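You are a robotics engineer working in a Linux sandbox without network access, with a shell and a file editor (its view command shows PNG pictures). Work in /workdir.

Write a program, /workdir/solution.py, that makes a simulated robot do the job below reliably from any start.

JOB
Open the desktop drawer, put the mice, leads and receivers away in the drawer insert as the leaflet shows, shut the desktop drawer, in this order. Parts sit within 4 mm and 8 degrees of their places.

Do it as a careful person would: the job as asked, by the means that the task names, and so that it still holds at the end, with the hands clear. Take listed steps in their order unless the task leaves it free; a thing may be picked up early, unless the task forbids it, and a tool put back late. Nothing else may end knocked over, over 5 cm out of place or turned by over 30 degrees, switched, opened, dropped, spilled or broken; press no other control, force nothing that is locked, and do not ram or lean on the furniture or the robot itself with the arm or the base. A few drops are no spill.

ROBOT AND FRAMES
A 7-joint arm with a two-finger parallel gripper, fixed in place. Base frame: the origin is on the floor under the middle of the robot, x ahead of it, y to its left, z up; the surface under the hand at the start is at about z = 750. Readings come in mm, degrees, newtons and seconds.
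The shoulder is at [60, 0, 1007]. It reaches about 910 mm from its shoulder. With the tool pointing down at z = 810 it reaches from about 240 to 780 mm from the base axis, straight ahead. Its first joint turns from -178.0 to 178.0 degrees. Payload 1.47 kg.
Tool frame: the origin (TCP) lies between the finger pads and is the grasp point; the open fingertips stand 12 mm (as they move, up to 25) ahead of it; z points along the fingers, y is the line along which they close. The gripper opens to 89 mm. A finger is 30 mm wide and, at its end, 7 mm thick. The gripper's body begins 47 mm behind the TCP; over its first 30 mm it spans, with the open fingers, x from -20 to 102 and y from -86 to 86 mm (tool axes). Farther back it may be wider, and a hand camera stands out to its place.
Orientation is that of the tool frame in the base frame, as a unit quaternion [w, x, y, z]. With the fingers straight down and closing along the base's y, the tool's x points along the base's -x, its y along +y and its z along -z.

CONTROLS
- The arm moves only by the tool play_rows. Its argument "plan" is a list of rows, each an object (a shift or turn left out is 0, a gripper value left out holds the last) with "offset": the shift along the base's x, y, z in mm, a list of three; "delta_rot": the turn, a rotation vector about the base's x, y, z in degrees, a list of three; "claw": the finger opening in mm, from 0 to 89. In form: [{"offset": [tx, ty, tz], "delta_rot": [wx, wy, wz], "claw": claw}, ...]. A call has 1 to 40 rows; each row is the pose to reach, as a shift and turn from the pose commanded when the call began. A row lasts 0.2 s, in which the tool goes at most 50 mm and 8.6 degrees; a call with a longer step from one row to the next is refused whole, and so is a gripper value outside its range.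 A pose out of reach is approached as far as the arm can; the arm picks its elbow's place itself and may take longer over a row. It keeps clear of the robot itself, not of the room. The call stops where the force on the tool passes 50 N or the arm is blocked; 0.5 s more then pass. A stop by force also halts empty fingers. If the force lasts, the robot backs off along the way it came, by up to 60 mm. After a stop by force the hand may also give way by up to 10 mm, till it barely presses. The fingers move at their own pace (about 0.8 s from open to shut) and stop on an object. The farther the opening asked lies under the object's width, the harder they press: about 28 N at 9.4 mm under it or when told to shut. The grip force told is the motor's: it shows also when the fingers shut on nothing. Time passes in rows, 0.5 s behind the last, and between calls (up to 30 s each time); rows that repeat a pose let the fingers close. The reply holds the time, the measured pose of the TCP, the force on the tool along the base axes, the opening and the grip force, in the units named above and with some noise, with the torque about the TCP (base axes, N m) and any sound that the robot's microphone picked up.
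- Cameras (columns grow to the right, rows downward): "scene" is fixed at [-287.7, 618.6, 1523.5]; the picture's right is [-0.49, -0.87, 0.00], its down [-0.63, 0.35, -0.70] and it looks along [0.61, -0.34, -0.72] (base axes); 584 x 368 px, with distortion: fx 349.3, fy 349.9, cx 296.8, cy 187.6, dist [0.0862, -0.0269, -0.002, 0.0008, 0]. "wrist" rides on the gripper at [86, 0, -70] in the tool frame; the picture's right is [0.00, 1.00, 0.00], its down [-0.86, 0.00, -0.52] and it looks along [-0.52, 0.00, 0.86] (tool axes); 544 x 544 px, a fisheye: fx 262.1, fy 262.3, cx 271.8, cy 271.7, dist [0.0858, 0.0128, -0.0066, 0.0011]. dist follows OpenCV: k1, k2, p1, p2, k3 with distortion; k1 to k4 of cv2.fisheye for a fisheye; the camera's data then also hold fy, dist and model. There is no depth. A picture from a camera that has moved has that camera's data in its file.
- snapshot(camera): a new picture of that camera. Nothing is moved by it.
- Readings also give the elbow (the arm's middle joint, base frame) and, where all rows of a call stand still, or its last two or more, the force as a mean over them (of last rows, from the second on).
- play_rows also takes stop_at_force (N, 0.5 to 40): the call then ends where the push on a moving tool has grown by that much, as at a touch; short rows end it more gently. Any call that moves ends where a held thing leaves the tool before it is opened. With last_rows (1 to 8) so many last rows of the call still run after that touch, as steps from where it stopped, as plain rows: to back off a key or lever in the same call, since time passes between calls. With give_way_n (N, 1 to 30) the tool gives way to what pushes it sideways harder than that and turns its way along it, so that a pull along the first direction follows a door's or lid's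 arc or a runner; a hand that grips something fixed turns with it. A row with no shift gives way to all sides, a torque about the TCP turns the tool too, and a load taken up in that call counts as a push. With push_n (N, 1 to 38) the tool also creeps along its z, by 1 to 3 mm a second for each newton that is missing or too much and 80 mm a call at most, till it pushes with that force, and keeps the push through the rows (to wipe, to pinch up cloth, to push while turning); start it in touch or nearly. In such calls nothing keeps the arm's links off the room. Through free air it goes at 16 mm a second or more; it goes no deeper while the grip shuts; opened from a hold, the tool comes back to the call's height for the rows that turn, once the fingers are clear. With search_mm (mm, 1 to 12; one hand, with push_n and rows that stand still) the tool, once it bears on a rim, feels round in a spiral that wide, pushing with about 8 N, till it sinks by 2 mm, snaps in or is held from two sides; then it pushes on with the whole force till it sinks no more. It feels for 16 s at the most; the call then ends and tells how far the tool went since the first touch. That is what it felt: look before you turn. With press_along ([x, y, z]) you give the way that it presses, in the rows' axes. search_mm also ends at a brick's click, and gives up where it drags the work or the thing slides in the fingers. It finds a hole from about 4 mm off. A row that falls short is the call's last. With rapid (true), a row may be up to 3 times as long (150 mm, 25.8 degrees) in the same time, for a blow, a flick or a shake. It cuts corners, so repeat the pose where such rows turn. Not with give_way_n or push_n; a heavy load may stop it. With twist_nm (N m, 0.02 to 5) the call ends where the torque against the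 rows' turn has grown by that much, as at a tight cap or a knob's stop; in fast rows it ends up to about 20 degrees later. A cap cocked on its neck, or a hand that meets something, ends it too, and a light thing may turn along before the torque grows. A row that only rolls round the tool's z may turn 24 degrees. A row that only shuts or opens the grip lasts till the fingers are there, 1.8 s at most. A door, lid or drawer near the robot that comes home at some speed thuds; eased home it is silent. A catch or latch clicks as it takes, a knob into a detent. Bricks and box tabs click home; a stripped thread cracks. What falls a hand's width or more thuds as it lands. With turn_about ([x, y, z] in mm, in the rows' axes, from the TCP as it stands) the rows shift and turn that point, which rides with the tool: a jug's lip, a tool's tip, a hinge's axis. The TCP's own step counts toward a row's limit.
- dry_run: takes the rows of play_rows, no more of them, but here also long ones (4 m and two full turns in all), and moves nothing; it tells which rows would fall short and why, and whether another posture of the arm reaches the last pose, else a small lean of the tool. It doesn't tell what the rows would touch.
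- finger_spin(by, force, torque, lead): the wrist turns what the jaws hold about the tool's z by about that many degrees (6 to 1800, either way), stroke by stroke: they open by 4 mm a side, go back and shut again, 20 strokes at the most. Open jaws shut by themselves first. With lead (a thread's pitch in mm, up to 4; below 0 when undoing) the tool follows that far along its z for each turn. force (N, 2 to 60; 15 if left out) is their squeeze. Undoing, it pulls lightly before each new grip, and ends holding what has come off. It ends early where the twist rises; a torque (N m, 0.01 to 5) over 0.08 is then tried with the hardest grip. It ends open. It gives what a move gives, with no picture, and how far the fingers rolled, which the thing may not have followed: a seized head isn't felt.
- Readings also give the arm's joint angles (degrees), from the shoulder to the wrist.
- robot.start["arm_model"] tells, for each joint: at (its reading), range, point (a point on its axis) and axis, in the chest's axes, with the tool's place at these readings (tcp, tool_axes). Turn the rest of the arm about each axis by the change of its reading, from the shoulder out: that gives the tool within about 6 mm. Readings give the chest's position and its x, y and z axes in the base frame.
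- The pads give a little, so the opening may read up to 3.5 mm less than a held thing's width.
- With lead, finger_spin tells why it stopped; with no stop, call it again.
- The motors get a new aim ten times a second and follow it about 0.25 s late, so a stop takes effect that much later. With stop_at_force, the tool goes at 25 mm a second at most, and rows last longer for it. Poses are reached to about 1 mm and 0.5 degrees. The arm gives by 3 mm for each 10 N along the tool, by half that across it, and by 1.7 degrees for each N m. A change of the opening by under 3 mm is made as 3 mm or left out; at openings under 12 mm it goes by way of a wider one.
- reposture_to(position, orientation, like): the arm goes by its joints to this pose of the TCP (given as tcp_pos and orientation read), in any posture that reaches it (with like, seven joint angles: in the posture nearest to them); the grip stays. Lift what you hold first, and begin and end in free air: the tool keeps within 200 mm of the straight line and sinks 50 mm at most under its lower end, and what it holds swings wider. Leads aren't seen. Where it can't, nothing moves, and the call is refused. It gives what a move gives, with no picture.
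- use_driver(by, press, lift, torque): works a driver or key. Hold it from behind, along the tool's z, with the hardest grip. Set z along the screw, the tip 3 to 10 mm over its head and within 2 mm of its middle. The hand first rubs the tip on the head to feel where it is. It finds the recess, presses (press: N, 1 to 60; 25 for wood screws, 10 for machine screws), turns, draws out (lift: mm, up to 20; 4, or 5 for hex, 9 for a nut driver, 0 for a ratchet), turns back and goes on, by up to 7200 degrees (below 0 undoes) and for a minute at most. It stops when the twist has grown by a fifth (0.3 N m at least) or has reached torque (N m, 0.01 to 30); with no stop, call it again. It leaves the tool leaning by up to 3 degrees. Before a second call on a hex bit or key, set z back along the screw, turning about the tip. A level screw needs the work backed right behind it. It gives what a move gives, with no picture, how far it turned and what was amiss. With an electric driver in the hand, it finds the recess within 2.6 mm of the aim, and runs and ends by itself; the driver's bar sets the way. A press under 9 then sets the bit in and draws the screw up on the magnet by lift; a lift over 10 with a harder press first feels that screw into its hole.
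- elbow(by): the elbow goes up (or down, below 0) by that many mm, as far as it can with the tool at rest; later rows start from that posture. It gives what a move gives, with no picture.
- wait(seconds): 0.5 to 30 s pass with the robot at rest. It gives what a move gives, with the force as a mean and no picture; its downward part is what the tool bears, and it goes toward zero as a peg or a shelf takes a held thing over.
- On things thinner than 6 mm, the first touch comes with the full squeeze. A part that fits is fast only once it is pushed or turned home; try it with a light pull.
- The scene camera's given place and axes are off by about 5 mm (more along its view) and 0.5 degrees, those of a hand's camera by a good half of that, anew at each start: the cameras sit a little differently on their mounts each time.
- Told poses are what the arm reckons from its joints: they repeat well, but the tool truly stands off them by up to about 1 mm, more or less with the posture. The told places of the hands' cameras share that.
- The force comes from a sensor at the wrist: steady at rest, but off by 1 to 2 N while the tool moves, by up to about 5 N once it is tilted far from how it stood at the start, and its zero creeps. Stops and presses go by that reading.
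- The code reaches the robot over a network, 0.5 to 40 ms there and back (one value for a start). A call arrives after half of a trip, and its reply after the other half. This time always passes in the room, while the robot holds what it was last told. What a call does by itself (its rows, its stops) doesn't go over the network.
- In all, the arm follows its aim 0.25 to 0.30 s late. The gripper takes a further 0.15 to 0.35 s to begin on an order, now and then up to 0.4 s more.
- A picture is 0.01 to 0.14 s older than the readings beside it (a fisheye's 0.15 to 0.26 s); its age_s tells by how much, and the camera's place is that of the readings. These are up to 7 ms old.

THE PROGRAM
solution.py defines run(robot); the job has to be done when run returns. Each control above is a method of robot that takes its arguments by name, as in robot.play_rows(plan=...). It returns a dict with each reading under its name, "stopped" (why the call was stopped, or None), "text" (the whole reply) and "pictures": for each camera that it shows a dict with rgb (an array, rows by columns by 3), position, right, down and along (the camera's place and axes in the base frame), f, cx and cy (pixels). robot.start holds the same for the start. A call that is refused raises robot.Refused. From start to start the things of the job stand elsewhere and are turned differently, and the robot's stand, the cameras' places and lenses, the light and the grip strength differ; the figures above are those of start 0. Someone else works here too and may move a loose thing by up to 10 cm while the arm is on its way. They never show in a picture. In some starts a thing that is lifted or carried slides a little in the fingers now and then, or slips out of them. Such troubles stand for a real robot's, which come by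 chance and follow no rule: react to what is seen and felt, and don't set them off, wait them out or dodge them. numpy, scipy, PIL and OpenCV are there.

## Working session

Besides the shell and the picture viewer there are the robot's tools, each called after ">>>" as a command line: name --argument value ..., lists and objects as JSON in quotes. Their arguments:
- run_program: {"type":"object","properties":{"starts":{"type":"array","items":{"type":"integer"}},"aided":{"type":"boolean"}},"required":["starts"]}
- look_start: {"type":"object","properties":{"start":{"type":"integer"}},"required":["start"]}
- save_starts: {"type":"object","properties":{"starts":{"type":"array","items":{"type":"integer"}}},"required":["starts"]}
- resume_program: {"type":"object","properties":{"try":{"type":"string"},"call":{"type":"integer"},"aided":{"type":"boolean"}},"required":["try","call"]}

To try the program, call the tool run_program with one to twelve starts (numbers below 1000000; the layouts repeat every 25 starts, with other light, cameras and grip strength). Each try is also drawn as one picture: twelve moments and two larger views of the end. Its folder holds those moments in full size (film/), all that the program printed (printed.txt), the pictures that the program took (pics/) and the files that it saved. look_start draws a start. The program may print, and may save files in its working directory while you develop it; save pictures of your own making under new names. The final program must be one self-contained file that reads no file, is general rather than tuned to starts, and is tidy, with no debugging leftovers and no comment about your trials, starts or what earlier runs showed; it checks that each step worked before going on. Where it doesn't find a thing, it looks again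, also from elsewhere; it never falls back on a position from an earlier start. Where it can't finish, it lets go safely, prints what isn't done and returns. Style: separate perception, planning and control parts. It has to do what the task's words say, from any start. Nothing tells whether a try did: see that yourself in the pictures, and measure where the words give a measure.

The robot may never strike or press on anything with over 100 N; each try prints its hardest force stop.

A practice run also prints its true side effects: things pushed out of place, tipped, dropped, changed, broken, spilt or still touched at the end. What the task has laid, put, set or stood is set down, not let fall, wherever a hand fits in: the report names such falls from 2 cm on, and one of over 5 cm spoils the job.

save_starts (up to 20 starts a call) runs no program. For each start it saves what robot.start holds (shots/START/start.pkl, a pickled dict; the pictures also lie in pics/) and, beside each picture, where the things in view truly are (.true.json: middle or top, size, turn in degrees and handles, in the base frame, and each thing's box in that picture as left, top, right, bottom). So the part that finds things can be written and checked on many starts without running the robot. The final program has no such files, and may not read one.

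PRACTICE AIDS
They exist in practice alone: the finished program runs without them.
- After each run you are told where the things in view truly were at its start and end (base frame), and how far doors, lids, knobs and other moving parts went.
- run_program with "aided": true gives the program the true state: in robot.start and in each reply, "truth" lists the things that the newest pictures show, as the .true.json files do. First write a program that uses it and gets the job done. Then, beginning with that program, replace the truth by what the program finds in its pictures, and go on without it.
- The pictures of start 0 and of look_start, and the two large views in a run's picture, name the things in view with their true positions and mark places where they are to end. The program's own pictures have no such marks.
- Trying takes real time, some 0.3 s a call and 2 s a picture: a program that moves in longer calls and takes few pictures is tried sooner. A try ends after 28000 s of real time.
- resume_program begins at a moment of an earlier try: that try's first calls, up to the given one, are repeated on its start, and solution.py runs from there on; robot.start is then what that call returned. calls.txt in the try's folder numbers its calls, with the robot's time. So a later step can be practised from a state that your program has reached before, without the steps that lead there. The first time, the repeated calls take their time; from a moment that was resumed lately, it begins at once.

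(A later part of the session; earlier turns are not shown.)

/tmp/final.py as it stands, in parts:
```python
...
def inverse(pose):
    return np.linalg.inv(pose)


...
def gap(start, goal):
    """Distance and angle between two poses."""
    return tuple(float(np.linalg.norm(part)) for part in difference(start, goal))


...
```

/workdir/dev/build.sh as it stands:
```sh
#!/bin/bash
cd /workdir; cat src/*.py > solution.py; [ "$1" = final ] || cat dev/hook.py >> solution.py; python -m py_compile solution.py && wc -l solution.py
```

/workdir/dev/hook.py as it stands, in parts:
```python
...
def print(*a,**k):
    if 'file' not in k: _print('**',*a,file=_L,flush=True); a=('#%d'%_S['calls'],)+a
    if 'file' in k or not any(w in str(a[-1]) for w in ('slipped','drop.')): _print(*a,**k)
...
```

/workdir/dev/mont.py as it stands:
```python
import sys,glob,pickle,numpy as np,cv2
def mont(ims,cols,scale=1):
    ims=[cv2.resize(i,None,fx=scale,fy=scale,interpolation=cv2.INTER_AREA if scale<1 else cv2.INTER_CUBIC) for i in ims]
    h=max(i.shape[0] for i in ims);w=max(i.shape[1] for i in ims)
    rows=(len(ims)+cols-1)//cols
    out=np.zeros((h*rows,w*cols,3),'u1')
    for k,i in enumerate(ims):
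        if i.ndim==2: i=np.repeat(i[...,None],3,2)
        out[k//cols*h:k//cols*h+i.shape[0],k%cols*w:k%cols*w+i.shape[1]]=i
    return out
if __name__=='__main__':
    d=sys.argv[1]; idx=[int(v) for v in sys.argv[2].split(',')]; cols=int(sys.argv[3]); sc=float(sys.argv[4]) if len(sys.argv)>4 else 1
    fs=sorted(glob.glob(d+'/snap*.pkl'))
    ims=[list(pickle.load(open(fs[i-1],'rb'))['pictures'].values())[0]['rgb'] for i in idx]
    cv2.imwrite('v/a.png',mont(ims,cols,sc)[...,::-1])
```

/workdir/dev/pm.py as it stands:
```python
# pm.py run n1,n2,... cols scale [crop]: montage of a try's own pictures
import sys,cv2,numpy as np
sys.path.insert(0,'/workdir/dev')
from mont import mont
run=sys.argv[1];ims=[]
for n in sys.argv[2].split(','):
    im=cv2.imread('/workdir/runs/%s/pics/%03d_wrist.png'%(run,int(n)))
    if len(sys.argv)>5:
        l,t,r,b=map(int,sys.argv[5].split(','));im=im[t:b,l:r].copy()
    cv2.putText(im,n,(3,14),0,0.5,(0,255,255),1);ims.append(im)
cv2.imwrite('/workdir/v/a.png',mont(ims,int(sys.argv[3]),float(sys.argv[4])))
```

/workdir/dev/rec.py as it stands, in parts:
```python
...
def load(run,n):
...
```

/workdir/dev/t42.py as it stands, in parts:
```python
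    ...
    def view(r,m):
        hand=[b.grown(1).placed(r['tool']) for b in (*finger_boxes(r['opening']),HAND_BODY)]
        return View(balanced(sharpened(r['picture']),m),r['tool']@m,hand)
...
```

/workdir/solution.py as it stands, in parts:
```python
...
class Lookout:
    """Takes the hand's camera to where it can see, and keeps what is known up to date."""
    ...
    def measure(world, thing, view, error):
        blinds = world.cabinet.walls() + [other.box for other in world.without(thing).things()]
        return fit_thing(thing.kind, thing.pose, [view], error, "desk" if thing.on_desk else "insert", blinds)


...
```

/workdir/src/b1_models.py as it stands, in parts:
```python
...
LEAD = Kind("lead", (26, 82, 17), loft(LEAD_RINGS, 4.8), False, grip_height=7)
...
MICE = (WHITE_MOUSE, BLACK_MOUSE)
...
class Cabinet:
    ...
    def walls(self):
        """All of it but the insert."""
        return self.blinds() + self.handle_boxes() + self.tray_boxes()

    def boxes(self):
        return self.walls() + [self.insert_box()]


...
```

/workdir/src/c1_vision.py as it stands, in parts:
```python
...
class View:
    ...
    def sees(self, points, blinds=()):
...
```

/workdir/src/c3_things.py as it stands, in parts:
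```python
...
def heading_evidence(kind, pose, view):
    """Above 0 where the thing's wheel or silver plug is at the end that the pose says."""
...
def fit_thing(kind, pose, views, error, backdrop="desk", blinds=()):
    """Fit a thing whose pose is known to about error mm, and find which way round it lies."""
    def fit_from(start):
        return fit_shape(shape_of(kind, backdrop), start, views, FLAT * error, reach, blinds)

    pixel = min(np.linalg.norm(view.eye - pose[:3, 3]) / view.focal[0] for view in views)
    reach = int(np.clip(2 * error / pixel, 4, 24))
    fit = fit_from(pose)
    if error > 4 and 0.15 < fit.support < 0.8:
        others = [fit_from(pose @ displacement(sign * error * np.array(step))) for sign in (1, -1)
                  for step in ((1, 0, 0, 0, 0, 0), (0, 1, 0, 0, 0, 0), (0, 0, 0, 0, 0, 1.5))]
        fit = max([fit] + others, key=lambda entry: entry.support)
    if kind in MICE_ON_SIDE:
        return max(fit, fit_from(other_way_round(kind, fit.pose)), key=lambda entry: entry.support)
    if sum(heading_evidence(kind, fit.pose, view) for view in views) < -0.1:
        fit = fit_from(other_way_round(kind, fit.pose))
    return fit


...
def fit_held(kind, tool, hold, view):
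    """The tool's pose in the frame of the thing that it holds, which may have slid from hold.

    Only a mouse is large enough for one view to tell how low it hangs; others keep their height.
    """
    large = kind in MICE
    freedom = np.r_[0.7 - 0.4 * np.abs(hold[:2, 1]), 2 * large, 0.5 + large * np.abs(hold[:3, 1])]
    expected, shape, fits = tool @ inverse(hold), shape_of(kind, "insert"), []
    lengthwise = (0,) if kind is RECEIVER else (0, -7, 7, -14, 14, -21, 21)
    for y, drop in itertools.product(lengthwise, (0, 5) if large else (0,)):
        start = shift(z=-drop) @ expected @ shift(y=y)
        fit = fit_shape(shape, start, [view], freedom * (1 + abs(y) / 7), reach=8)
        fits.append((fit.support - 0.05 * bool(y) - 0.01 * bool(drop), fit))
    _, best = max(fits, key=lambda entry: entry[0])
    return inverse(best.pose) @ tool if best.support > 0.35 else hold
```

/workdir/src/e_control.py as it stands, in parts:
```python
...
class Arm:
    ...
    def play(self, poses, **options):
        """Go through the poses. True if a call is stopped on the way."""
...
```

View /workdir/v/a.png

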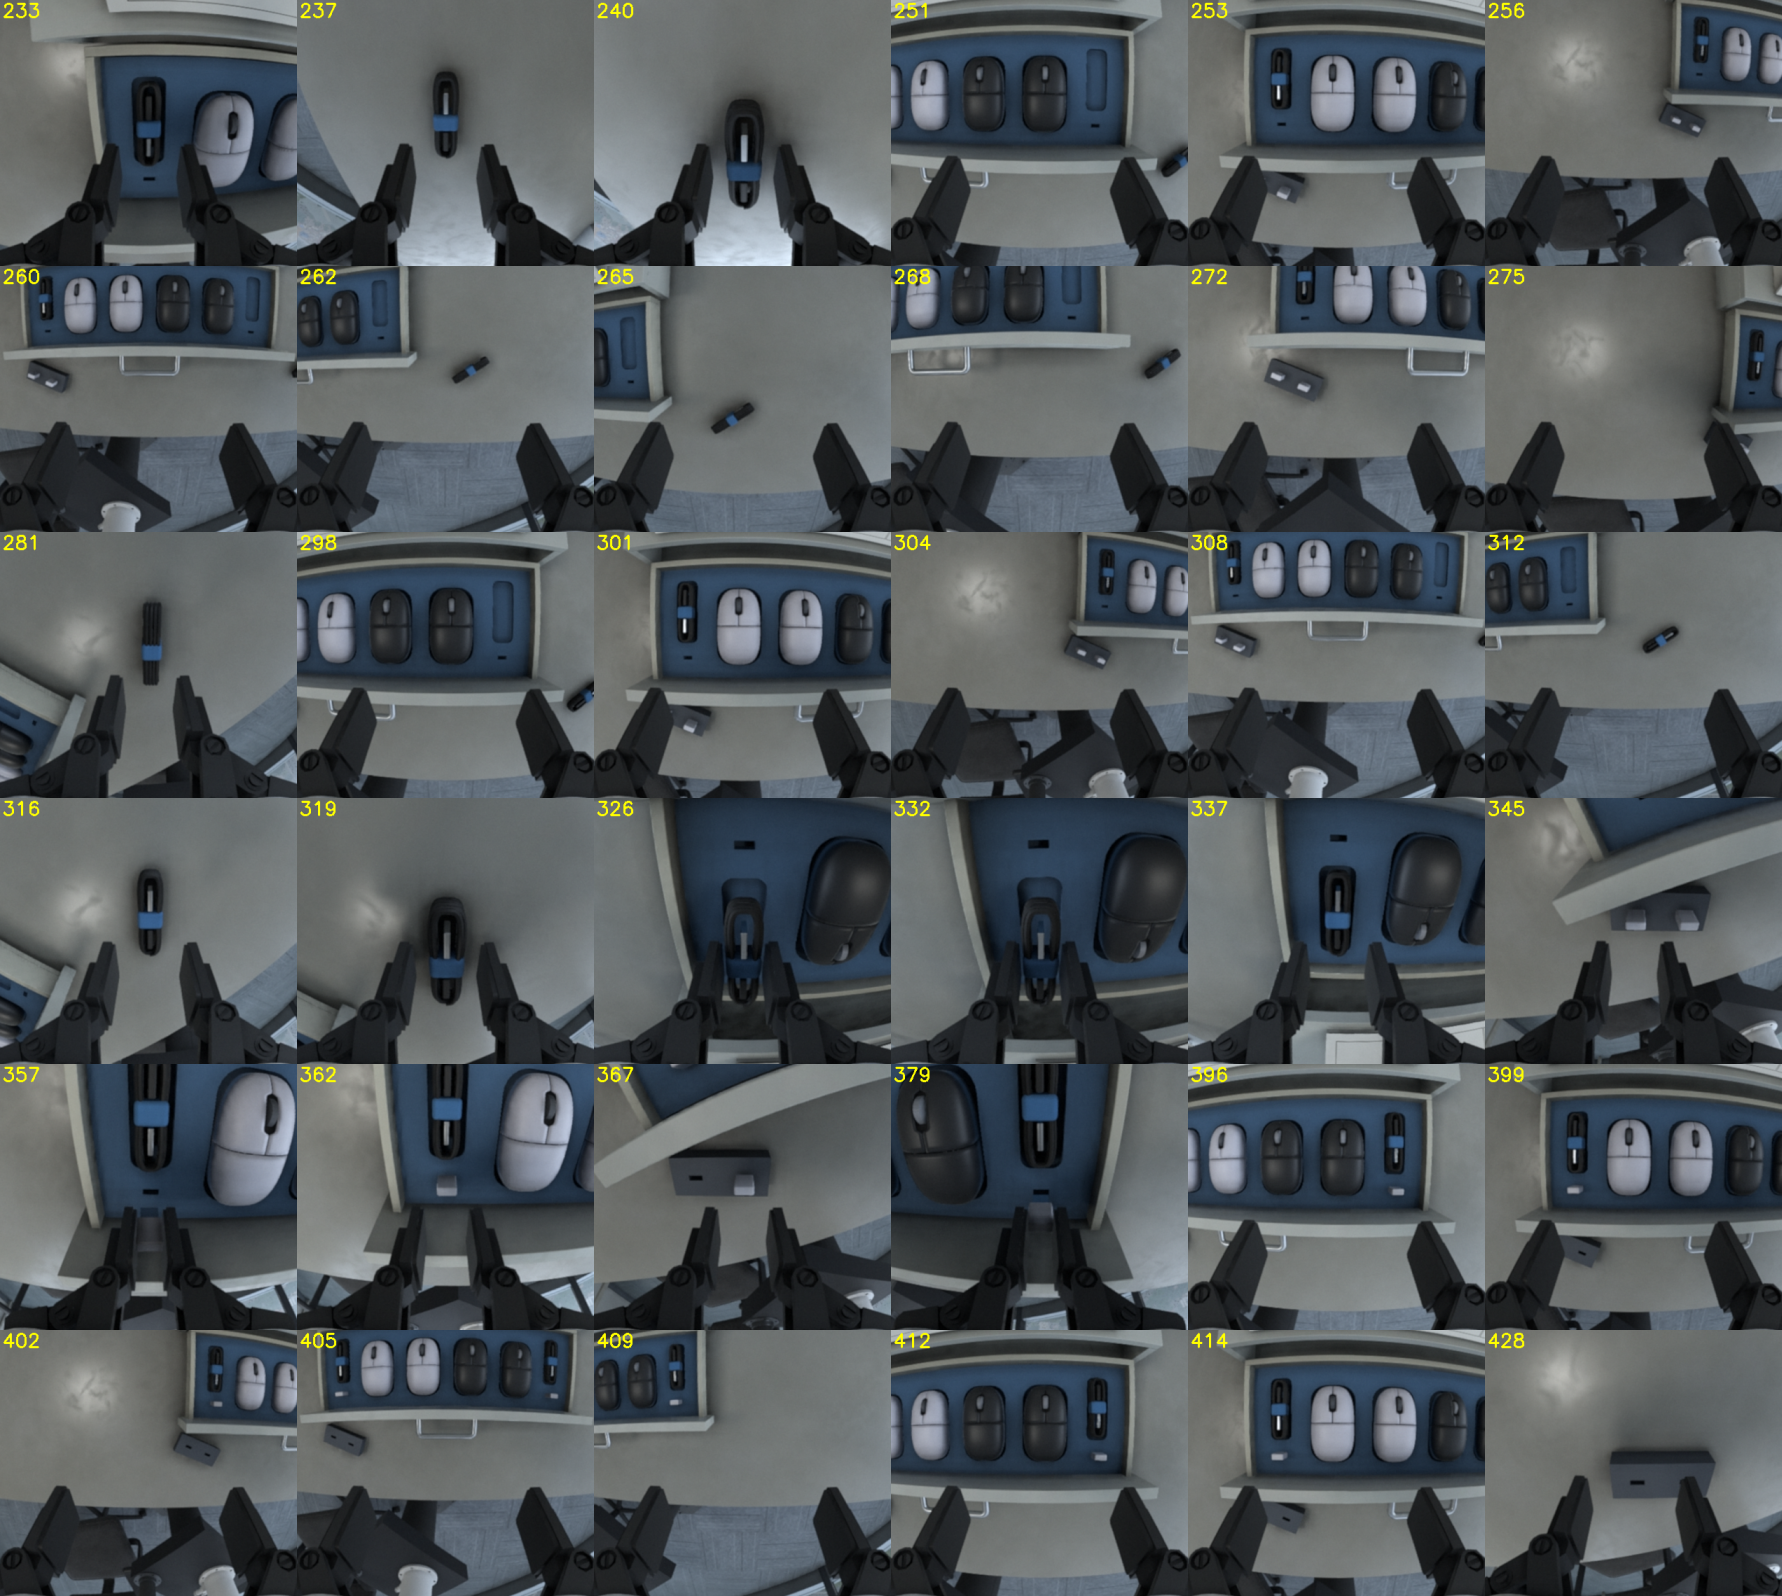

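```bash
cd /workdir && python - <<'EOF'
p='src/c3_things.py';s=open(p).read()
a='''    Only a mouse is large enough for one view to tell how low it hangs; others keep their height.
    """'''
b='''    Only a mouse is large enough for one view to tell how low it hangs; others keep their height.
    A lead's outline is too uneven to show a slide that is within its play.
    """'''
assert s.count(a)==1;s=s.replace(a,b)
a='''    return inverse(best.pose) @ tool if best.support > 0.35 else hold
'''
b='''    distance, angle = gap(best.pose, expected)
    if best.support < 0.35 or (kind is LEAD and distance < kind.play and angle < 2):
        return hold
    return inverse(best.pose) @ tool
'''
assert s.count(a)==1;s=s.replace(a,b)
open(p,'w').write(s)
EOF
dev/build.sh
```

```text
2559 solution.py
```

>>> run_program --starts '[702,705,706,717]' --aided true

```text
start 702: the program ran to its end; ended at 1342 s after 557 calls; force stops 0; side effects: none; picture: runs/056_start702/film.png
truly, at the start (base frame, mm): desktop drawer middle [673.0, -80.0, 780.0], slid to 0.0 (shut 0.0, open 165.0); white travel mouse middle [434.0, 154.0, 766.0], turned 49.0 degrees; white travel mouse middle [324.0, 24.0, 766.0], turned -171.0 degrees; black travel mouse middle [332.0, -234.0, 766.0], turned -164.0 degrees; black travel mouse middle [382.0, -473.0, 766.0], turned -146.0 degrees; tied lead middle [516.0, -290.0, 758.0], turned 94.0 degrees; white receiver middle [459.0, 45.0, 775.0], turned -84.0 degrees; tied lead middle [530.0, -205.0, 758.0], turned 110.0 degrees; white receiver middle [464.0, 2.0, 775.0], turned -84.0 degrees; receiver stand middle [461.0, 23.0, 760.0], turned -84.0 degrees; leaflet middle [733.0, -90.0, 971.0], turned -91.0 degrees
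truly, at the end (base frame, mm): desktop drawer middle [673.0, -80.0, 780.0], slid to -0.0 (shut 0.0, open 165.0); receiver stand middle [462.0, 24.0, 760.0], turned -84.0 degrees; leaflet middle [733.0, -90.0, 971.0], turned -91.0 degrees
truly, parts that move: desktop drawer slides from 0 (shut) to 165 (open) mm: 0 at the start, 0 to 165 on the way, -0 at the end
#557 Everything is put away and the drawer is shut.
calls 557 pics 107 cpu 490 wall 1941

start 705: the program ran to its end; ended at 655 s after 303 calls; force stops 0; side effects: none; picture: runs/056_start705/film.png
truly, at the start (base frame, mm): desktop drawer middle [673.0, -30.0, 780.0], slid to 0.0 (shut 0.0, open 165.0); white travel mouse middle [489.0, 123.0, 766.0], turned 10.0 degrees; white travel mouse middle [589.0, 426.0, 766.0], turned 124.0 degrees; black travel mouse middle [471.0, -337.0, 766.0], turned 34.0 degrees; black travel mouse middle [471.0, -172.0, 766.0], turned -70.0 degrees; tied lead middle [336.0, -20.0, 758.0], turned 159.0 degrees; white receiver middle [302.0, 195.0, 775.0], turned -96.0 degrees; tied lead middle [347.0, -439.0, 758.0], turned 163.0 degrees; white receiver middle [297.0, 151.0, 775.0], turned -96.0 degrees
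truly, at the end (base frame, mm): desktop drawer middle [673.0, -30.0, 780.0], slid to 0.0 (shut 0.0, open 165.0); leaflet middle [734.0, -30.0, 971.0], turned -90.0 degrees; receiver stand middle [300.0, 173.0, 760.0], turned -96.0 degrees
truly, parts that move: desktop drawer slides from 0 (shut) to 165 (open) mm: 0 at the start, 0 to 165 on the way, 0 at the end
#22 Looking again, as the white mouse is no longer where it was.
#303 Everything is put away and the drawer is shut.
calls 303 pics 54 cpu 109 wall 939

start 706: the program ran to its end; ended at 693 s after 332 calls; force stops 0; side effects: none; picture: runs/056_start706/film.png
truly, at the start (base frame, mm): desktop drawer middle [673.0, -80.0, 780.0], slid to 0.0 (shut 0.0, open 165.0); white travel mouse middle [358.0, 392.0, 766.0], turned -37.0 degrees; white travel mouse middle [369.0, 77.0, 766.0], turned 176.0 degrees; black travel mouse middle [329.0, -320.0, 766.0], turned -144.0 degrees; black travel mouse middle [474.0, -183.0, 766.0], turned 8.0 degrees; tied lead middle [558.0, 17.0, 758.0], turned -164.0 degrees; white receiver middle [355.0, 245.0, 775.0], turned -79.0 degrees; tied lead middle [389.0, -132.0, 758.0], turned 29.0 degrees; white receiver middle [364.0, 202.0, 775.0], turned -79.0 degrees; leaflet middle [734.0, -70.0, 971.0], turned -89.0 degrees
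truly, at the end (base frame, mm): desktop drawer middle [673.0, -80.0, 780.0], slid to 0.0 (shut 0.0, open 165.0); leaflet middle [734.0, -70.0, 971.0], turned -89.0 degrees; receiver stand middle [360.0, 223.0, 760.0], turned -78.0 degrees
truly, parts that move: desktop drawer slides from 0 (shut) to 165 (open) mm: 0 at the start, 0 to 165 on the way, 0 at the end
#332 Everything is put away and the drawer is shut.
calls 332 pics 60 cpu 123 wall 1006

start 717: the program ran to its end; ended at 780 s after 372 calls; force stops 0; side effects: none; picture: runs/056_start717/film.png
truly, at the start (base frame, mm): desktop drawer middle [567.0, 454.0, 780.0], slid to 0.0 (shut 0.0, open 165.0); white travel mouse middle [322.0, 353.0, 766.0], turned -164.0 degrees; white travel mouse middle [281.0, 575.0, 766.0], turned 169.0 degrees; black travel mouse middle [559.0, 64.0, 766.0], turned 13.0 degrees; black travel mouse middle [590.0, 227.0, 766.0], turned -148.0 degrees; tied lead middle [460.0, 210.0, 758.0], turned 60.0 degrees; white receiver middle [145.0, 376.0, 775.0], turned -32.0 degrees; tied lead middle [505.0, 330.0, 758.0], turned 12.0 degrees; white receiver middle [183.0, 353.0, 775.0], turned -32.0 degrees
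truly, at the end (base frame, mm): desktop drawer middle [567.0, 454.0, 780.0], slid to -0.0 (shut 0.0, open 165.0); leaflet middle [625.0, 482.0, 971.0], turned -46.0 degrees; receiver stand middle [164.0, 365.0, 760.0], turned -31.0 degrees
truly, parts that move: desktop drawer slides from 0 (shut) to 165 (open) mm: 0 at the start, 0 to 165 on the way, -0 at the end
#246 Looking again, as the lead doesn't sit in its place.
#372 Everything is put away and the drawer is shut.
calls 372 pics 67 cpu 121 wall 1106
```

```bash
cd /workdir && cp dev/final_v3.py solution.py; (cd dev; python ver2.py 056); cat dev/ls.sh; dev/ls.sh 056_start702 | cut -c1-170 | head -80
```

```text
056_start702 ins w 0.0,-1.2 | w 0.0,-0.2 | b -1.0,-0.2 | b 1.0,-0.2 | l 0.0,-1.2 | l 0.0,1.8 | r 0.0,0.2 | r 0.0,0.2
056_start705 ins w 0.0,-0.2 | w 0.0,-1.2 | b -1.0,-0.2 | b 0.0,-0.2 | l 0.0,-0.2 | l 0.0,1.8 | r 0.0,0.2 | r 0.0,0.2
056_start706 ins w -1.0,-1.2 | w 0.0,-1.2 | b 0.0,-1.2 | b 0.0,-0.2 | l 0.0,-1.2 | l 0.0,-2.2 | r 1.0,0.2 | r 1.0,-0.8
056_start717 ins w -1.3,-0.9 | w -1.1,-0.1 | b -0.3,-1.6 | b -0.1,-0.9 | l -0.7,-1.4 | l -0.7,-1.4 | r -0.7,-0.6 | r -0.0,0.1
#!/bin/bash
# short log without routine fits
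/workdir/dev/lg.sh $1 ${2:-0} ${3:-9999} ${4:-0} | grep -v "PIC\|fit_insert\|fit white\|fit black\|fit lead\|fit rec\|receivers_in\|feel_in.*True\|fit_held\|fit_cab\|camera_mount" | sed -E 's/ g [0-9.]+ F / F /; s/ j \[.*\] / /; s/== TRANSFER/>/; s/ mouse//; s/travel //; s/\.[0-9]?([] ])/\1/g; s/ cost.*//' | cut -c1-150
 SURVEY 00000000 w(-234,-179,16) w(-104,-289,16) l(125,-84,8) l(211,-98,8) b(393,-232,16) b(156,-282,16) S(-104,-152,10) r^0(-82,-149,26) r^0(-125,-15
> white [-234 -179 138] -> [-240 -230 0] desk az90 lean0
** Looking again, as the thing slipped out of the fingers.
 SURVEY 00000000 w(-228,-174,16) l(125,-83,8) l(210,-98,8) w(-103,-289,16) b(393,-231,16) b(155,-281,16) S(-104,-152,10) r^0(-82,-150,26) r^0(-125,-15
> white [-227 -174 152] -> [-220 -230 0] desk az90 lean0
** Looking again, as the thing slipped out of the fingers.
 SURVEY 00000000 w(-220,-161,16) l(125,-83,8) l(210,-98,8) w(-104,-289,16) b(393,-232,16) b(155,-281,16) S(-103,-152,10) r^0(-82,-149,26) r^0(-125,-15
> white [-220 -161 176] -> [-220 -230 0] desk az-90 lean0
** Looking again, as the thing slipped out of the fingers.
 SURVEY 00000000 w(-225,-193,16) l(125,-83,8) l(210,-99,8) w(-103,-290,16) b(393,-232,16) b(155,-281,16) S(-103,-152,10) r^0(-81,-150,26) r^0(-125,-15
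> white [-225 -192 -121] -> [-220 -230 0] desk az90 lean0
> lead [124 -83 -160] -> [40 -230 0] desk az90 lean0
 plug_depth -0.2
> lead [210 -98 -176] -> [340 -95 0] desk az90 lean0
 plug_depth -0.1
> receiver stand [-105 -151 96] -> [-120 -215 96] desk az90 lean0
 SURVEY 00000000 w(-219,-230,16) l(341,-95,8) l(41,-229,8) w(-103,-289,16) b(155,-280,16) b(393,-232,16) S(-119,-214,10) r^0(-97,-212,26) r^0(-141,-21
 locate_drawer 166 change [0 -1 -0]
> white [-219 -230 0] -> [-126 -76 0 ] place az90 lean10
** Looking again, as the thing slipped out of the fingers.
 TRUE white [-174 -323 16] yaw 9 tilt 177
 locate_drawer 166 change [0 0 -0 ]
 SURVEY 00000000 w(-101,-288,16) l(340,-94,8) l(-34,-230,8) b(155,-281,16) b(393,-231,16) S(-120,-215,10) r^0(-98,-212,26) r^0(-142,-217,26) w0(-174,-
> white [-100 -288 -80] -> [-126 -76 0] place az90 lean10
> white0 [-173 -323 9] -> [-380 -260 -45] desk az90 lean0
 TRUE white [-381 -261 16] yaw -45 tilt 176
 locate_drawer 166 change [0 0 -0 ]
 SURVEY 10000000 l(-33,-231,8) l(340,-95,8) b(155,-281,16) b(393,-232,16) S(-119,-215,10) r^0(-98,-213,26) r^0(-141,-218,26) w0(-381,-261,16) 
> white0 [-380 -260 135] -> [-418 -298 76] desk az-89 lean60
** Looking again, as the thing slipped out of the fingers.
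 TRUE white [-380 -265 16] yaw -39 tilt 177
 locate_drawer 166 change [-0 0 0 ]
 SURVEY 10000000 l(341,-94,8) l(-33,-230,8) b(393,-231,16) b(155,-281,16) S(-119,-215,10) r^0(-97,-213,26) r^0(-141,-218,26) w0(-378,-266,16) 
> white0 [-378 -265 140] -> [-412 -307 78] desk az-89 lean60
 locate_drawer 165 change [0 0 -0 ]
 SURVEY 10000000 l(340,-94,8) l(-33,-230,8) w(-389,-278,16) b(393,-231,16) b(154,-280,16) S(-119,-215,10) r^0(-97,-212,26) r^0(-141,-217,26) 
> white [-389 -277 -39] -> [-42 -75 -0 ] place az90 lean10
> black [155 -280 -74] -> [126 -75 -0 ] place az90 lean10
> black [392 -232 -56] -> [42 -76 0 ] place az90 lean10
> lead [340 -96 0] -> [198 -55 -0 ] place az-90 lean0
 plug_depth 0.2
> lead [-33 -229 2] -> [-198 -54 0] place az90 lean10
 plug_depth 0.2
> receiver [-141 -217 -173] -> [-198 -119 180 ] place az-90 lean0
> receiver [-97 -212 -173] -> [198 -117 180 ] place az-90 lean0
 locate_drawer 166 change [0 -0 -0 ]
> receiver stand [-119 -215 96] -> [-105 -151 96] desk az90 lean0
 SURVEY 11111111 S(-105,-152,10) 
** Everything is put away and the drawer is shut.
```

```bash
cd /workdir && grep -n "^#22[5-9] \|^#2[34][0-9] \|^    " runs/056_start717/log.txt | awk -F: '$1>0' | sed -n '/#225 /,/#249 /p' | cut -c1-210
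```

```text
296:#225 t468 shut_on<take<carry_out<carry_out<stow_next<do 3 [391.1 218.3 784.4] e[0.  0.8 0.3] w 26.0 g 27.9 F [0.5, 1.0, 0.6] j [  6   4  27 153  -1  14  -7]  
297:#226 t469 play<feel<creep<take<carry_out<carry_out 1 [390.7 217.4 788.5] e[-0.4 -0.1 -0.6] w 26.0 g 27.3 F [0.6, 0.3, -0.5] j [  5   3  27 153   0  15  -8]  
298:#227 t471 play<feel<creep<take<carry_out<carry_out 7 [366.5 192.2 789.2] e[ 0.1 -0.5  0.1] w 26.0 g 27.5 F [0.5, 0.3, -0.6] j [  6  -3  28 159  12  14 -18]  
299:#228 t472 play<feel<creep<take<carry_out<carry_out 3 [366.9 192.7 804. ] e[ 0.5  0.  -0.1] w 26.0 g 28.1 F [0.5, 0.4, -0.8] j [  7  -7  27 159  14  18 -19]  
300:#229 t473 play<travel<move<take<carry_out<carry_out 5 [366.6 192.7 834.8] e[0.2 0.  0.7] w 26.0 g 27.9 F [0.4, 0.3, -0.6] j [  8 -14  26 158  17  25 -21]  
301:#230 t474 keep_elbow_up<go<put_into<carry_out<carry_out<stow_next 0 [366.5 192.7 834.6] e[0.  0.  0.4] w 26.0 g 27.4 F [0.3, 0.5, -0.7] j [  8 -14  26 158  17  25 -21]  
302:#231 t481 play<travel<follow_route<go<put_into<carry_out 32 [348.7 516.5 894.3] e[ 0.1 -0.2 -0. ] w 26.0 g 28.1 F [-0.1, 0.3, -0.2] j [  38   39   32   78  -17   78 -155]  
303:#232 t483 play<travel<move<follow_route<go<put_into 5 [348.8 516.7 833.3] e[ 0.2 -0.   0.1] w 26.0 g 28.1 F [0.0, 0.4, -0.3] j [  37   43   31   82  -19   70 -154]  
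304:#233 PIC 43 wrist<put_into<carry_out<carry_out<stow_next<do cpu 80
305:    fit_held lead change [ 0.  0.  0. -0.  0.  0.] prior err [  0.7   1.5   0.6  -0.2   0.2 179.8] post err [  0.7   1.5   0.6  -0.2   0.2 179.8]
306:    locate_pockets fit_insert change [ 0.5  1.6  0.   0.   0.  -0.2]
307:#234 t485 play<travel<move<lower<feel_in<put_into 5 [350.3 517.6 824.7] e[-0.2 -0.2 -0.5] w 26.0 g 27.4 F [0.2, 0.6, 0.0] j [  38   44   31   82  -19   70 -154]  
308:#235 t488 play<feel<lower<feel_in<put_into<carry_out 16 [350.2 518.  808.5] e[-0.3  0.2  6.8] w 26.0 g 28.1 F [-0.2, -0.2, 0.2] j [  38   46   31   82  -20   68 -153] stopped in row 13: the force on the too
309:    feel_in lead False probes 1 at [0.8 0.4 3.8]
310:#236 t490 play<travel<move<lower<put_into<carry_out 10 [357.1 511.  817.1] e[ 0.2 -0.4  0.1] w 26.0 g 27.9 F [0.1, 0.4, -0.2] j [  36   44   31   83  -20   68 -155]  
311:#237 t492 play<feel<lower<put_into<carry_out<carry_out 11 [357.1 511.2 811.8] e[ 0.2 -0.2 10.1] w 26.0 g 28.0 F [-0.1, 0.5, 0.5] j [  37   45   31   83  -20   68 -155] stopped in row 7: the force on the too
312:#238 t495 play<travel<move<put_into<carry_out<carry_out 10 [351.  517.5 833.5] e[ 0.5 -0.3 -0.3] w 26.0 g 27.8 F [0.1, 0.4, -0.2] j [  38   44   31   80  -19   71 -154]  
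313:#239 PIC 44 wrist<put_into<carry_out<carry_out<stow_next<do cpu 80
314:    fit_held lead change [ 0.  0.  0. -0.  0.  0.] prior err [  0.3   1.7  -0.8   0.1  -0.5 179.8] post err [  0.3   1.7  -0.8   0.1  -0.5 179.8]
315:    locate_pockets fit_insert change [-0.2 -0.   0.   0.   0.   0.1]
316:#240 t497 play<travel<move<lower<feel_in<put_into 5 [350.1 518.  825.8] e[-0.1  0.2  0. ] w 26.0 g 27.9 F [0.2, 0.4, -0.1] j [  38   45   31   81  -20   70 -154]  
317:#241 t500 play<feel<lower<feel_in<put_into<carry_out 16 [350.5 517.5 808.1] e[ 0.3 -0.3  5.8] w 26.0 g 28.4 F [0.1, 0.6, -0.1] j [  38   46   31   82  -20   68 -153] stopped in row 14: the force on the tool
318:    feel_in lead True probes 1 at [ 0.5 -0.4  2.8]
319:#242 t502 open_to<let_go<put_into<carry_out<carry_out<stow_next 3 [350.5 517.5 808.1] e[0. 0. 0.] w 36.0 g 0.0 F [0.1, 0.6, 0.0] j [  38   46   31   82  -20   68 -153]  
320:#243 t503 play<travel<move<let_go<put_into<carry_out 6 [350.3 517.8 863.4] e[-0.2  0.3  0.3] w 36.0 g 0.0 F [0.0, 0.5, -0.1] j [  37   42   33   79  -19   75 -154]  
321:#244 PIC 45 wrist<carry_out<carry_out<stow_next<do<run cpu 80
322:    fit lead 0.72 seen 1.00 change [   0.5    1.2 -179.8] err [0.7 0.7 0.  0.  0.  0.3]
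323:#245 t505 open_to<free_hand<do<run<run 3 [350.3 517.7 863.3] e[-0.2  0.1  0.1] w 46.0 g 0.0 F [0.0, 0.4, -0.2] j [  37   42   33   79  -19   75 -154]  
324:#246 t508 play<feel<creep<free_hand<do<run 11 [350.4 517.9 919. ] e[-0.   0.3  0.8] w 46.0 g 0.0 F [-0.1, 0.2, -0.1] j [  37   40   34   74  -17   82 -155]  
326:#247 t515 play<travel<follow_route<change_posture<go<views_from 32 [363.4 336.1 990.1] e[-0.3  0.2  0.1] w 46.0 g 0.1 F [0.4, 0.4, -0.2] j [ 26  -4  21 118   2  67   1]  
327:#248 t516 play<travel<move<follow_route<change_posture<go 5 [363.3 336.2 990.1] e[-0.4  0.3  0.1] w 46.0 g 0.2 F [0.4, 0.4, -0.3] j [ 26  -4  21 118   2  67   1]  
328:#249 t517 reposture<change_posture<go<views_from<check_drawer<survey 0 [363.2 336.3 989.9]  w 46.0 g 0.1 F [0.5, 0.4, -0.1] j [ 40  -4   8 118   0  66   2]  
```

```bash
cd /workdir && sed -n 270,295p runs/056_start717/log.txt | grep -v "^#[0-9]* t" | cut -c1-200; grep -n "def heading_evidence" -A26 src/c3_things.py; python dev/pm.py 056_start717 $(ls runs/056_start717/pics | grep wrist.png | cut -c1-3 | sed -n '42,46p' | sed 's/^0*//' | paste -sd,) 5 1.0 100,100,444,460
```

```text
#212 PIC 39 wrist<put_into<carry_out<carry_out<stow_next<do cpu 78
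    fit_held lead change [-0.  0.  0.  0.  0. -0.] prior err [-0.   0.7  0.1  0.1  0.1  0.2] post err [-0.   0.7  0.1  0.1  0.1  0.2]
    locate_pockets fit_insert change [ 0.2 -0.2  0.   0.   0.  -0. ]
    feel_in lead True probes 1 at [0.2 0.3 0.5]
#217 PIC 40 wrist<carry_out<carry_out<stow_next<do<run cpu 78
    fit lead 0.76 seen 1.00 change [0.1 0.5 0. ] err [-0.7  0.2  0.   0.   0.   0.2]
== TRANSFER lead [  41.  -230.4    0.4] -> [-198.  -57.   -0.] place az90 lean10 cost 5.1
#221 PIC 41 wrist<look_at<reach_for<carry_out<carry_out<stow_next cpu 79
    fit lead 0.61 seen 0.66 change [  2.4   0.1 174.6] err [  1.5   0.5   0.5   0.    0.  175.2]
    plug_depth 0.0
#224 PIC 42 wrist<check_unmoved<take<carry_out<carry_out<stow_next cpu 79
    fit lead 0.65 seen 0.54 change [ 0.3 -0.2  1.2] err [  1.2   0.7   0.5   0.    0.  176.4]
43:def heading_evidence(kind, pose, view):
44-    """Above 0 where the thing's wheel or silver plug is at the end that the pose says."""
45-    def stands_out(candidate, line, half_width):
46-        points = np.linspace(*line, 7)[:, None] + grid(np.linspace(-half_width, half_width, 13), [0], [0])
47-        profile = grey_at(view, candidate, points).mean(0)
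48-        return np.abs(profile - np.linspace(profile[0], profile[-1], len(profile))).max() + 3
49-
50-    def mark(candidate):
51-        if kind in MICE:
52-            return stands_out(candidate, np.multiply(MOUSE_WHEEL, (0, 1, 1)), 9)
53-        if kind in LYING_RECEIVERS:
54-            return stands_out(candidate, [(0, y, 0.8 * kind.size[2]) for y in (-10, -15)], 12)
55-        plug = np.array(LEAD_PLUG)[:, None] + grid((-1.5, 0, 1.5), [0], [0])
56-        return grey_at(view, candidate, plug).max(1).mean()
57-
58-    ends = apply(pose, grid([0], (-25, 25), [kind.size[2]]))
59-    if kind not in (*MICE, LEAD, *LYING_RECEIVERS) or not view.sees(ends).all():
60-        return 0.0
61-    return float(np.log((mark(pose) + 1) / (mark(other_way_round(kind, pose)) + 1)))
62-
63-
64-def plug_depth(pose, view, blinds):
65-    """How far a lead's silver plug lies under its band, as a close view from either end shows it."""
66-    eye_x, eye_y, eye_z = apply(inverse(pose), view.eye)
67-    side = np.sign(eye_y)
68-
69-    def shift_of_far_edge(y, across, weights):
```

View /workdir/v/a.png

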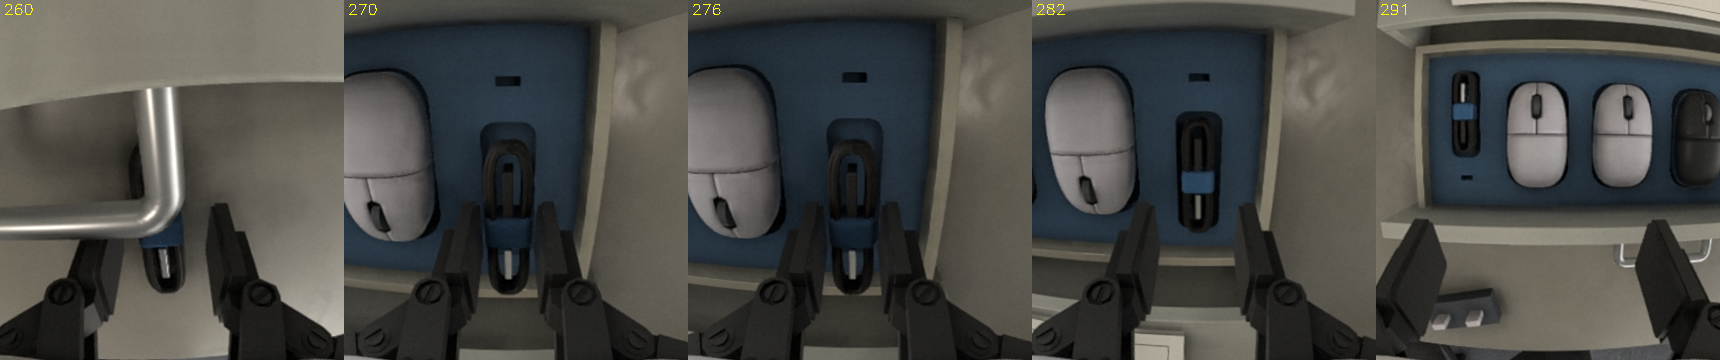

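```bash
cd /workdir && grep -n "def sees" -A12 src/c1_vision.py && grep -n "heading_evidence" src/*.py && python - <<'EOF'
p='src/c3_things.py';s=open(p).read()
for a,b in (("def heading_evidence(kind, pose, view):","def heading_evidence(kind, pose, view, blinds=()):"),
 ("or not view.sees(ends).all():\n        return 0.0","or not view.sees(ends, blinds).all():\n        return 0.0"),
 ("if sum(heading_evidence(kind, fit.pose, view) for view in views) < -0.1:","if sum(heading_evidence(kind, fit.pose, view, blinds) for view in views) < -0.1:")):
    assert s.count(a)==1,a;s=s.replace(a,b)
open(p,'w').write(s)
EOF
cat dev/lib.py | head -20
```

```text
63:    def sees(self, points, blinds=()):
64-        pixels = self.project(points)
65-        height, width = self.rgb.shape[:2]
66-        seen = ((pixels > 3) & (pixels < (width - 4, height - 4))).all(-1)
67-        if self.fisheye:
68-            seen &= np.linalg.norm(pixels - self.centre, axis=-1) < 0.57 * width
69-        for box in (*self.blinds, *blinds):
70-            seen &= ~box.hides(self.eye, points)
71-        return seen
72-
73-
74-@dataclass
75-class Fit:
src/c3_things.py:43:def heading_evidence(kind, pose, view):
src/c3_things.py:98:    if sum(heading_evidence(kind, fit.pose, view) for view in views) < -0.1:
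src/c3_things.py:182:    if kind in (*MICE, LEAD) and max(heading_evidence(kind, pose, view) for view in views) < 0.5:
import glob,pickle,sys,os,time,json
_order=sorted(f for f in glob.glob('/workdir/src/*.py'))
for _f in _order: exec(compile(open(_f).read(),_f,'exec'),globals())
np.set_printoptions(suppress=True,linewidth=200,precision=2)
from mont import mont
def save(p,im): cv2.imwrite(p,np.ascontiguousarray(np.clip(im,0,255).astype('u1')[...,::-1]) if im.ndim==3 else im)
def snaps(d): return [pickle.load(open(f,'rb')) for f in sorted(glob.glob(d+'/snap*.pkl'))]
def rpose(r):
    T=shift(*r['tcp_pos']);q=r['orientation'];T[:3,:3]=Rotation.from_quat([*q[1:],q[0]]).as_matrix();return T
def vec(T): return np.r_[T[:3,3],Rotation.from_matrix(T[:3,:3]).as_rotvec(degrees=True)]
def dots(im,uv,s,col=(255,0,0),r=0,o=(0,0)):
    for x,y in (uv-o+.5)*s-.5:
        if 0<=x<im.shape[1]-1 and 0<=y<im.shape[0]-1: cv2.circle(im,(int(round(x)),int(round(y))),r,col,-1)
def big(view,s,gamma=1): return cv2.resize((255*(np.clip(view.rgb,0,255)/255)**gamma).astype('u1'),None,fx=s,fy=s,interpolation=cv2.INTER_CUBIC)
def crop(view,shape,pose,size=300,pad=12,gamma=.7,extra=None):
    P=apply(pose,shape.edges(apply(inverse(pose),view.eye)).points);uv=view.project(P)
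    c=(uv.min(0)+uv.max(0))/2;h=np.ptp(uv,axis=0).max()/2+pad;s=size/2/h
    g=(np.stack(np.meshgrid(np.arange(size),np.arange(size)),-1)+.5)/s-.5+c-h
    im=(255*(np.clip(view.colours(g),0,255)/255)**gamma).astype('u1').copy()
    dots(im,uv[view.sees(P)],s,r=1,o=c-h)
```

```bash
cd /workdir/dev && cat > t60.py <<'EOF'
from rec import *
import collections
C=collections.Counter()
for d in sorted(glob.glob('/workdir/runs/05[36]_start*')):
    run=os.path.basename(d); group=[]
    for n in [int(f[-7:-4]) for f in sorted(glob.glob(d+'/p[0-9]*.pkl'))]:
        raw=pickle.load(open(d+'/p%03d.pkl'%n,'rb')); who=raw['who']
        close='look_at' in who; surv='views_from<survey' in who
        if not surv: group=[]
        if not (close or surv) or not raw['state']: continue
        r=load(run,n);W=r['world']
        tilt={tuple(t['centre']):t.get('tilt',0) for t in r['truth']}
        things=[t for t in r['things'] if t.kind in (*MICE,LEAD) and abs(t.pose[2,3]-750)<2 and tilt.get(tuple(np.round(t.middle)),0)<5]
        if close:
            ts=[t for t in things if np.linalg.norm((t.middle-r['tool'][:3,3])[:2])<70];views=[r['view']]
        else:
            group.append(r['view'])
            if len(group)!=3: continue
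            ts=things;views=group
        for t in ts:
            bl=W.cabinet.walls()+[o.box for o in W.things() if gap(o.pose,t.pose)[0]>30 and close]
            if not close: bl=W.cabinet.boxes()
            e=[sum(heading_evidence(t.kind,t.pose,v,b) for v in views) for b in ((),bl)]
            k=tuple('ok' if x>0.1 else 'BAD' if x<-0.1 else 'none' for x in e)
            C[('close' if close else 'survey',t.kind.name[-4:],k)]+=1
            if k!=('ok','ok'): print(run,n,'close' if close else 'survey',t.kind.name,np.round(e,2))
for k in sorted(C): print(k,C[k])
EOF
time python t60.py | tail -40
```

```text
053_start501 6 close lead [0. 0.]
053_start501 35 close lead [0.22 0.  ]
053_start502 40 close lead [0.11 0.  ]
053_start504 6 close white mouse [0. 0.]
053_start504 45 close lead [0.36 0.  ]
053_start506 37 close lead [0.12 0.  ]
053_start507 38 survey lead [0.78 0.  ]
053_start507 47 survey lead [0.99 0.  ]
053_start507 57 survey lead [1.16 0.  ]
053_start507 67 survey lead [1.23 0.  ]
053_start507 77 survey lead [1.17 0.  ]
053_start507 88 survey lead [0.86 0.  ]
053_start507 101 close lead [0.29 0.  ]
053_start508 31 close lead [-0.55 -0.55]
053_start508 37 survey lead [1.52 0.  ]
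053_start508 42 close lead [0.03 0.  ]
053_start509 31 close lead [0.16 0.  ]
056_start702 91 close lead [0.2 0. ]
056_start706 37 close lead [0.38 0.  ]
056_start717 41 close lead [-0.07  0.  ]
('close', 'lead', ('BAD', 'BAD')) 1
('close', 'lead', ('none', 'none')) 3
('close', 'lead', ('ok', 'none')) 8
('close', 'lead', ('ok', 'ok')) 46
('close', 'ouse', ('none', 'none')) 1
('close', 'ouse', ('ok', 'ok')) 104
('survey', 'lead', ('ok', 'none')) 7
('survey', 'lead', ('ok', 'ok')) 64
('survey', 'ouse', ('ok', 'ok')) 104
real	0m27.055s
user	0m15.496s
sys	0m2.127s
```

```bash
cd /workdir/dev && sed -e "s/if k!=('ok','ok'): print.*/D[('close' if close else 'survey',t.kind.name[-4:])].append(round(e[0],1))/" -e "s/^C=collections.Counter()/C=collections.Counter();D=collections.defaultdict(list)/" t60.py > t61.py && echo "for k in D: print(k,np.percentile(D[k],[0,5,10,20,35,50,90]))" >> t61.py && python t61.py | tail -4; cd /workdir; python dev/pm.py 053_start508 $(ls runs/053_start508/pics | grep wrist.png | cut -c1-3 | sed -n '31,35p' | sed 's/^0*//' | paste -sd,) 5 1.0 100,100,444,460; grep -A2 "PIC 31 " runs/053_start508/log.txt | cut -c1-150
```

```text
('close', 'ouse') [0.   1.72 1.9  2.1  2.3  2.7  3.2 ]
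('survey', 'ouse') [1.5  2.62 3.13 3.6  4.1  5.05 7.18]
('survey', 'lead') [0.8 1.2 1.5 2.1 2.3 2.9 3.4]
('close', 'lead') [-0.5   0.    0.17  0.56  0.9   1.    1.4 ]
#151 PIC 31 wrist<look_at<reach_for<carry_out<carry_out<stow_next cpu 80
    fit lead 0.85 seen 1.00 change [ 4.1 -7.9  0.2] err [-11.8  17.4  -0.5   0.    0.   -0.9]
    plug_depth 0.2
```

View /workdir/v/a.png

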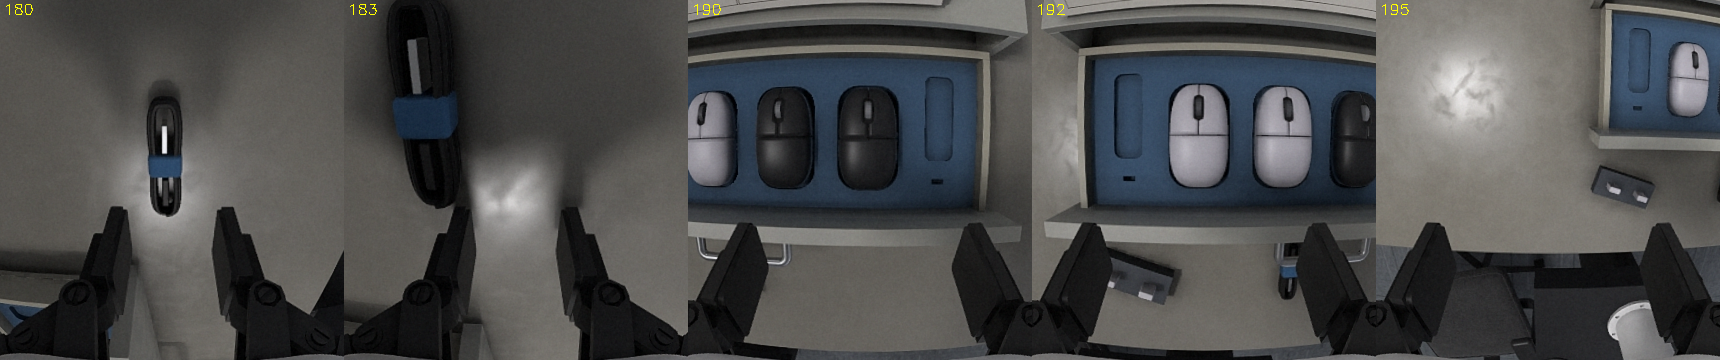

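```bash
cd /workdir && python - <<'EOF'
p='src/c3_things.py';s=open(p).read()
for b,a in (("def heading_evidence(kind, pose, view):","def heading_evidence(kind, pose, view, blinds=()):"),
 ("or not view.sees(ends).all():\n        return 0.0","or not view.sees(ends, blinds).all():\n        return 0.0"),
 ("""    doubt = 0.4 if kind is LEAD else 0.1  # the drawer's shiny handle may pass for a plug
    if sum(heading_evidence(kind, fit.pose, view) for view in views) < -doubt:""","    if sum(heading_evidence(kind, fit.pose, view, blinds) for view in views) < -0.1:")):
    assert s.count(a)==1,a;s=s.replace(a,b)
open(p,'w').write(s)
EOF
dev/build.sh final; diff dev/final_v3.py solution.py; cd dev; python - <<'EOF'
from rec import *
r=load('056_start717',41);W=r['world']
t=min(W.loose,key=lambda t:np.linalg.norm(t.middle-r['tool'][:3,3]))
f=Lookout.measure(W,t,r['view'],5)
print(gap(f.pose,t.pose),f.support,heading_evidence(LEAD,f.pose,r['view']))
f=Lookout.measure(W,t,r['view'],2)
print(gap(f.pose,t.pose),f.support)
EOF
```

```text
2455 solution.py
887c887,888
<     if sum(heading_evidence(kind, fit.pose, view) for view in views) < -0.1:
---
>     doubt = 0.4 if kind is LEAD else 0.1  # the drawer's shiny handle may pass for a plug
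>     if sum(heading_evidence(kind, fit.pose, view) for view in views) < -doubt:
1102a1104
>     A lead's outline is too uneven to show a slide that is within its play.
1113c1115,1118
<     return inverse(best.pose) @ tool if best.support > 0.35 else hold
---
>     distance, angle = gap(best.pose, expected)
>     if best.support < 0.35 or (kind is LEAD and distance < kind.play and angle < 2):
>         return hold
>     return inverse(best.pose) @ tool
(0.23302922240136098, 0.037210578311094734) 0.7361473411528784 -0.11889287829399109
(0.2307842584070357, 0.03607425040911019) 0.7346162169617988
```

```bash
cd /workdir && cp solution.py dev/final_v4.py && rm -rf dev/src_bak9 && cp -r src dev/src_bak9 && awk 'length>110' solution.py | wc -l && tail -8 solution.py
```

```text
0


def run(robot):
    job = Job(robot)
    job.do()
    job.withdraw()
    undone = job.left_undone()
    print(f"Not done: {', '.join(undone)}." if undone else "Everything is put away and the drawer is shut.")
```

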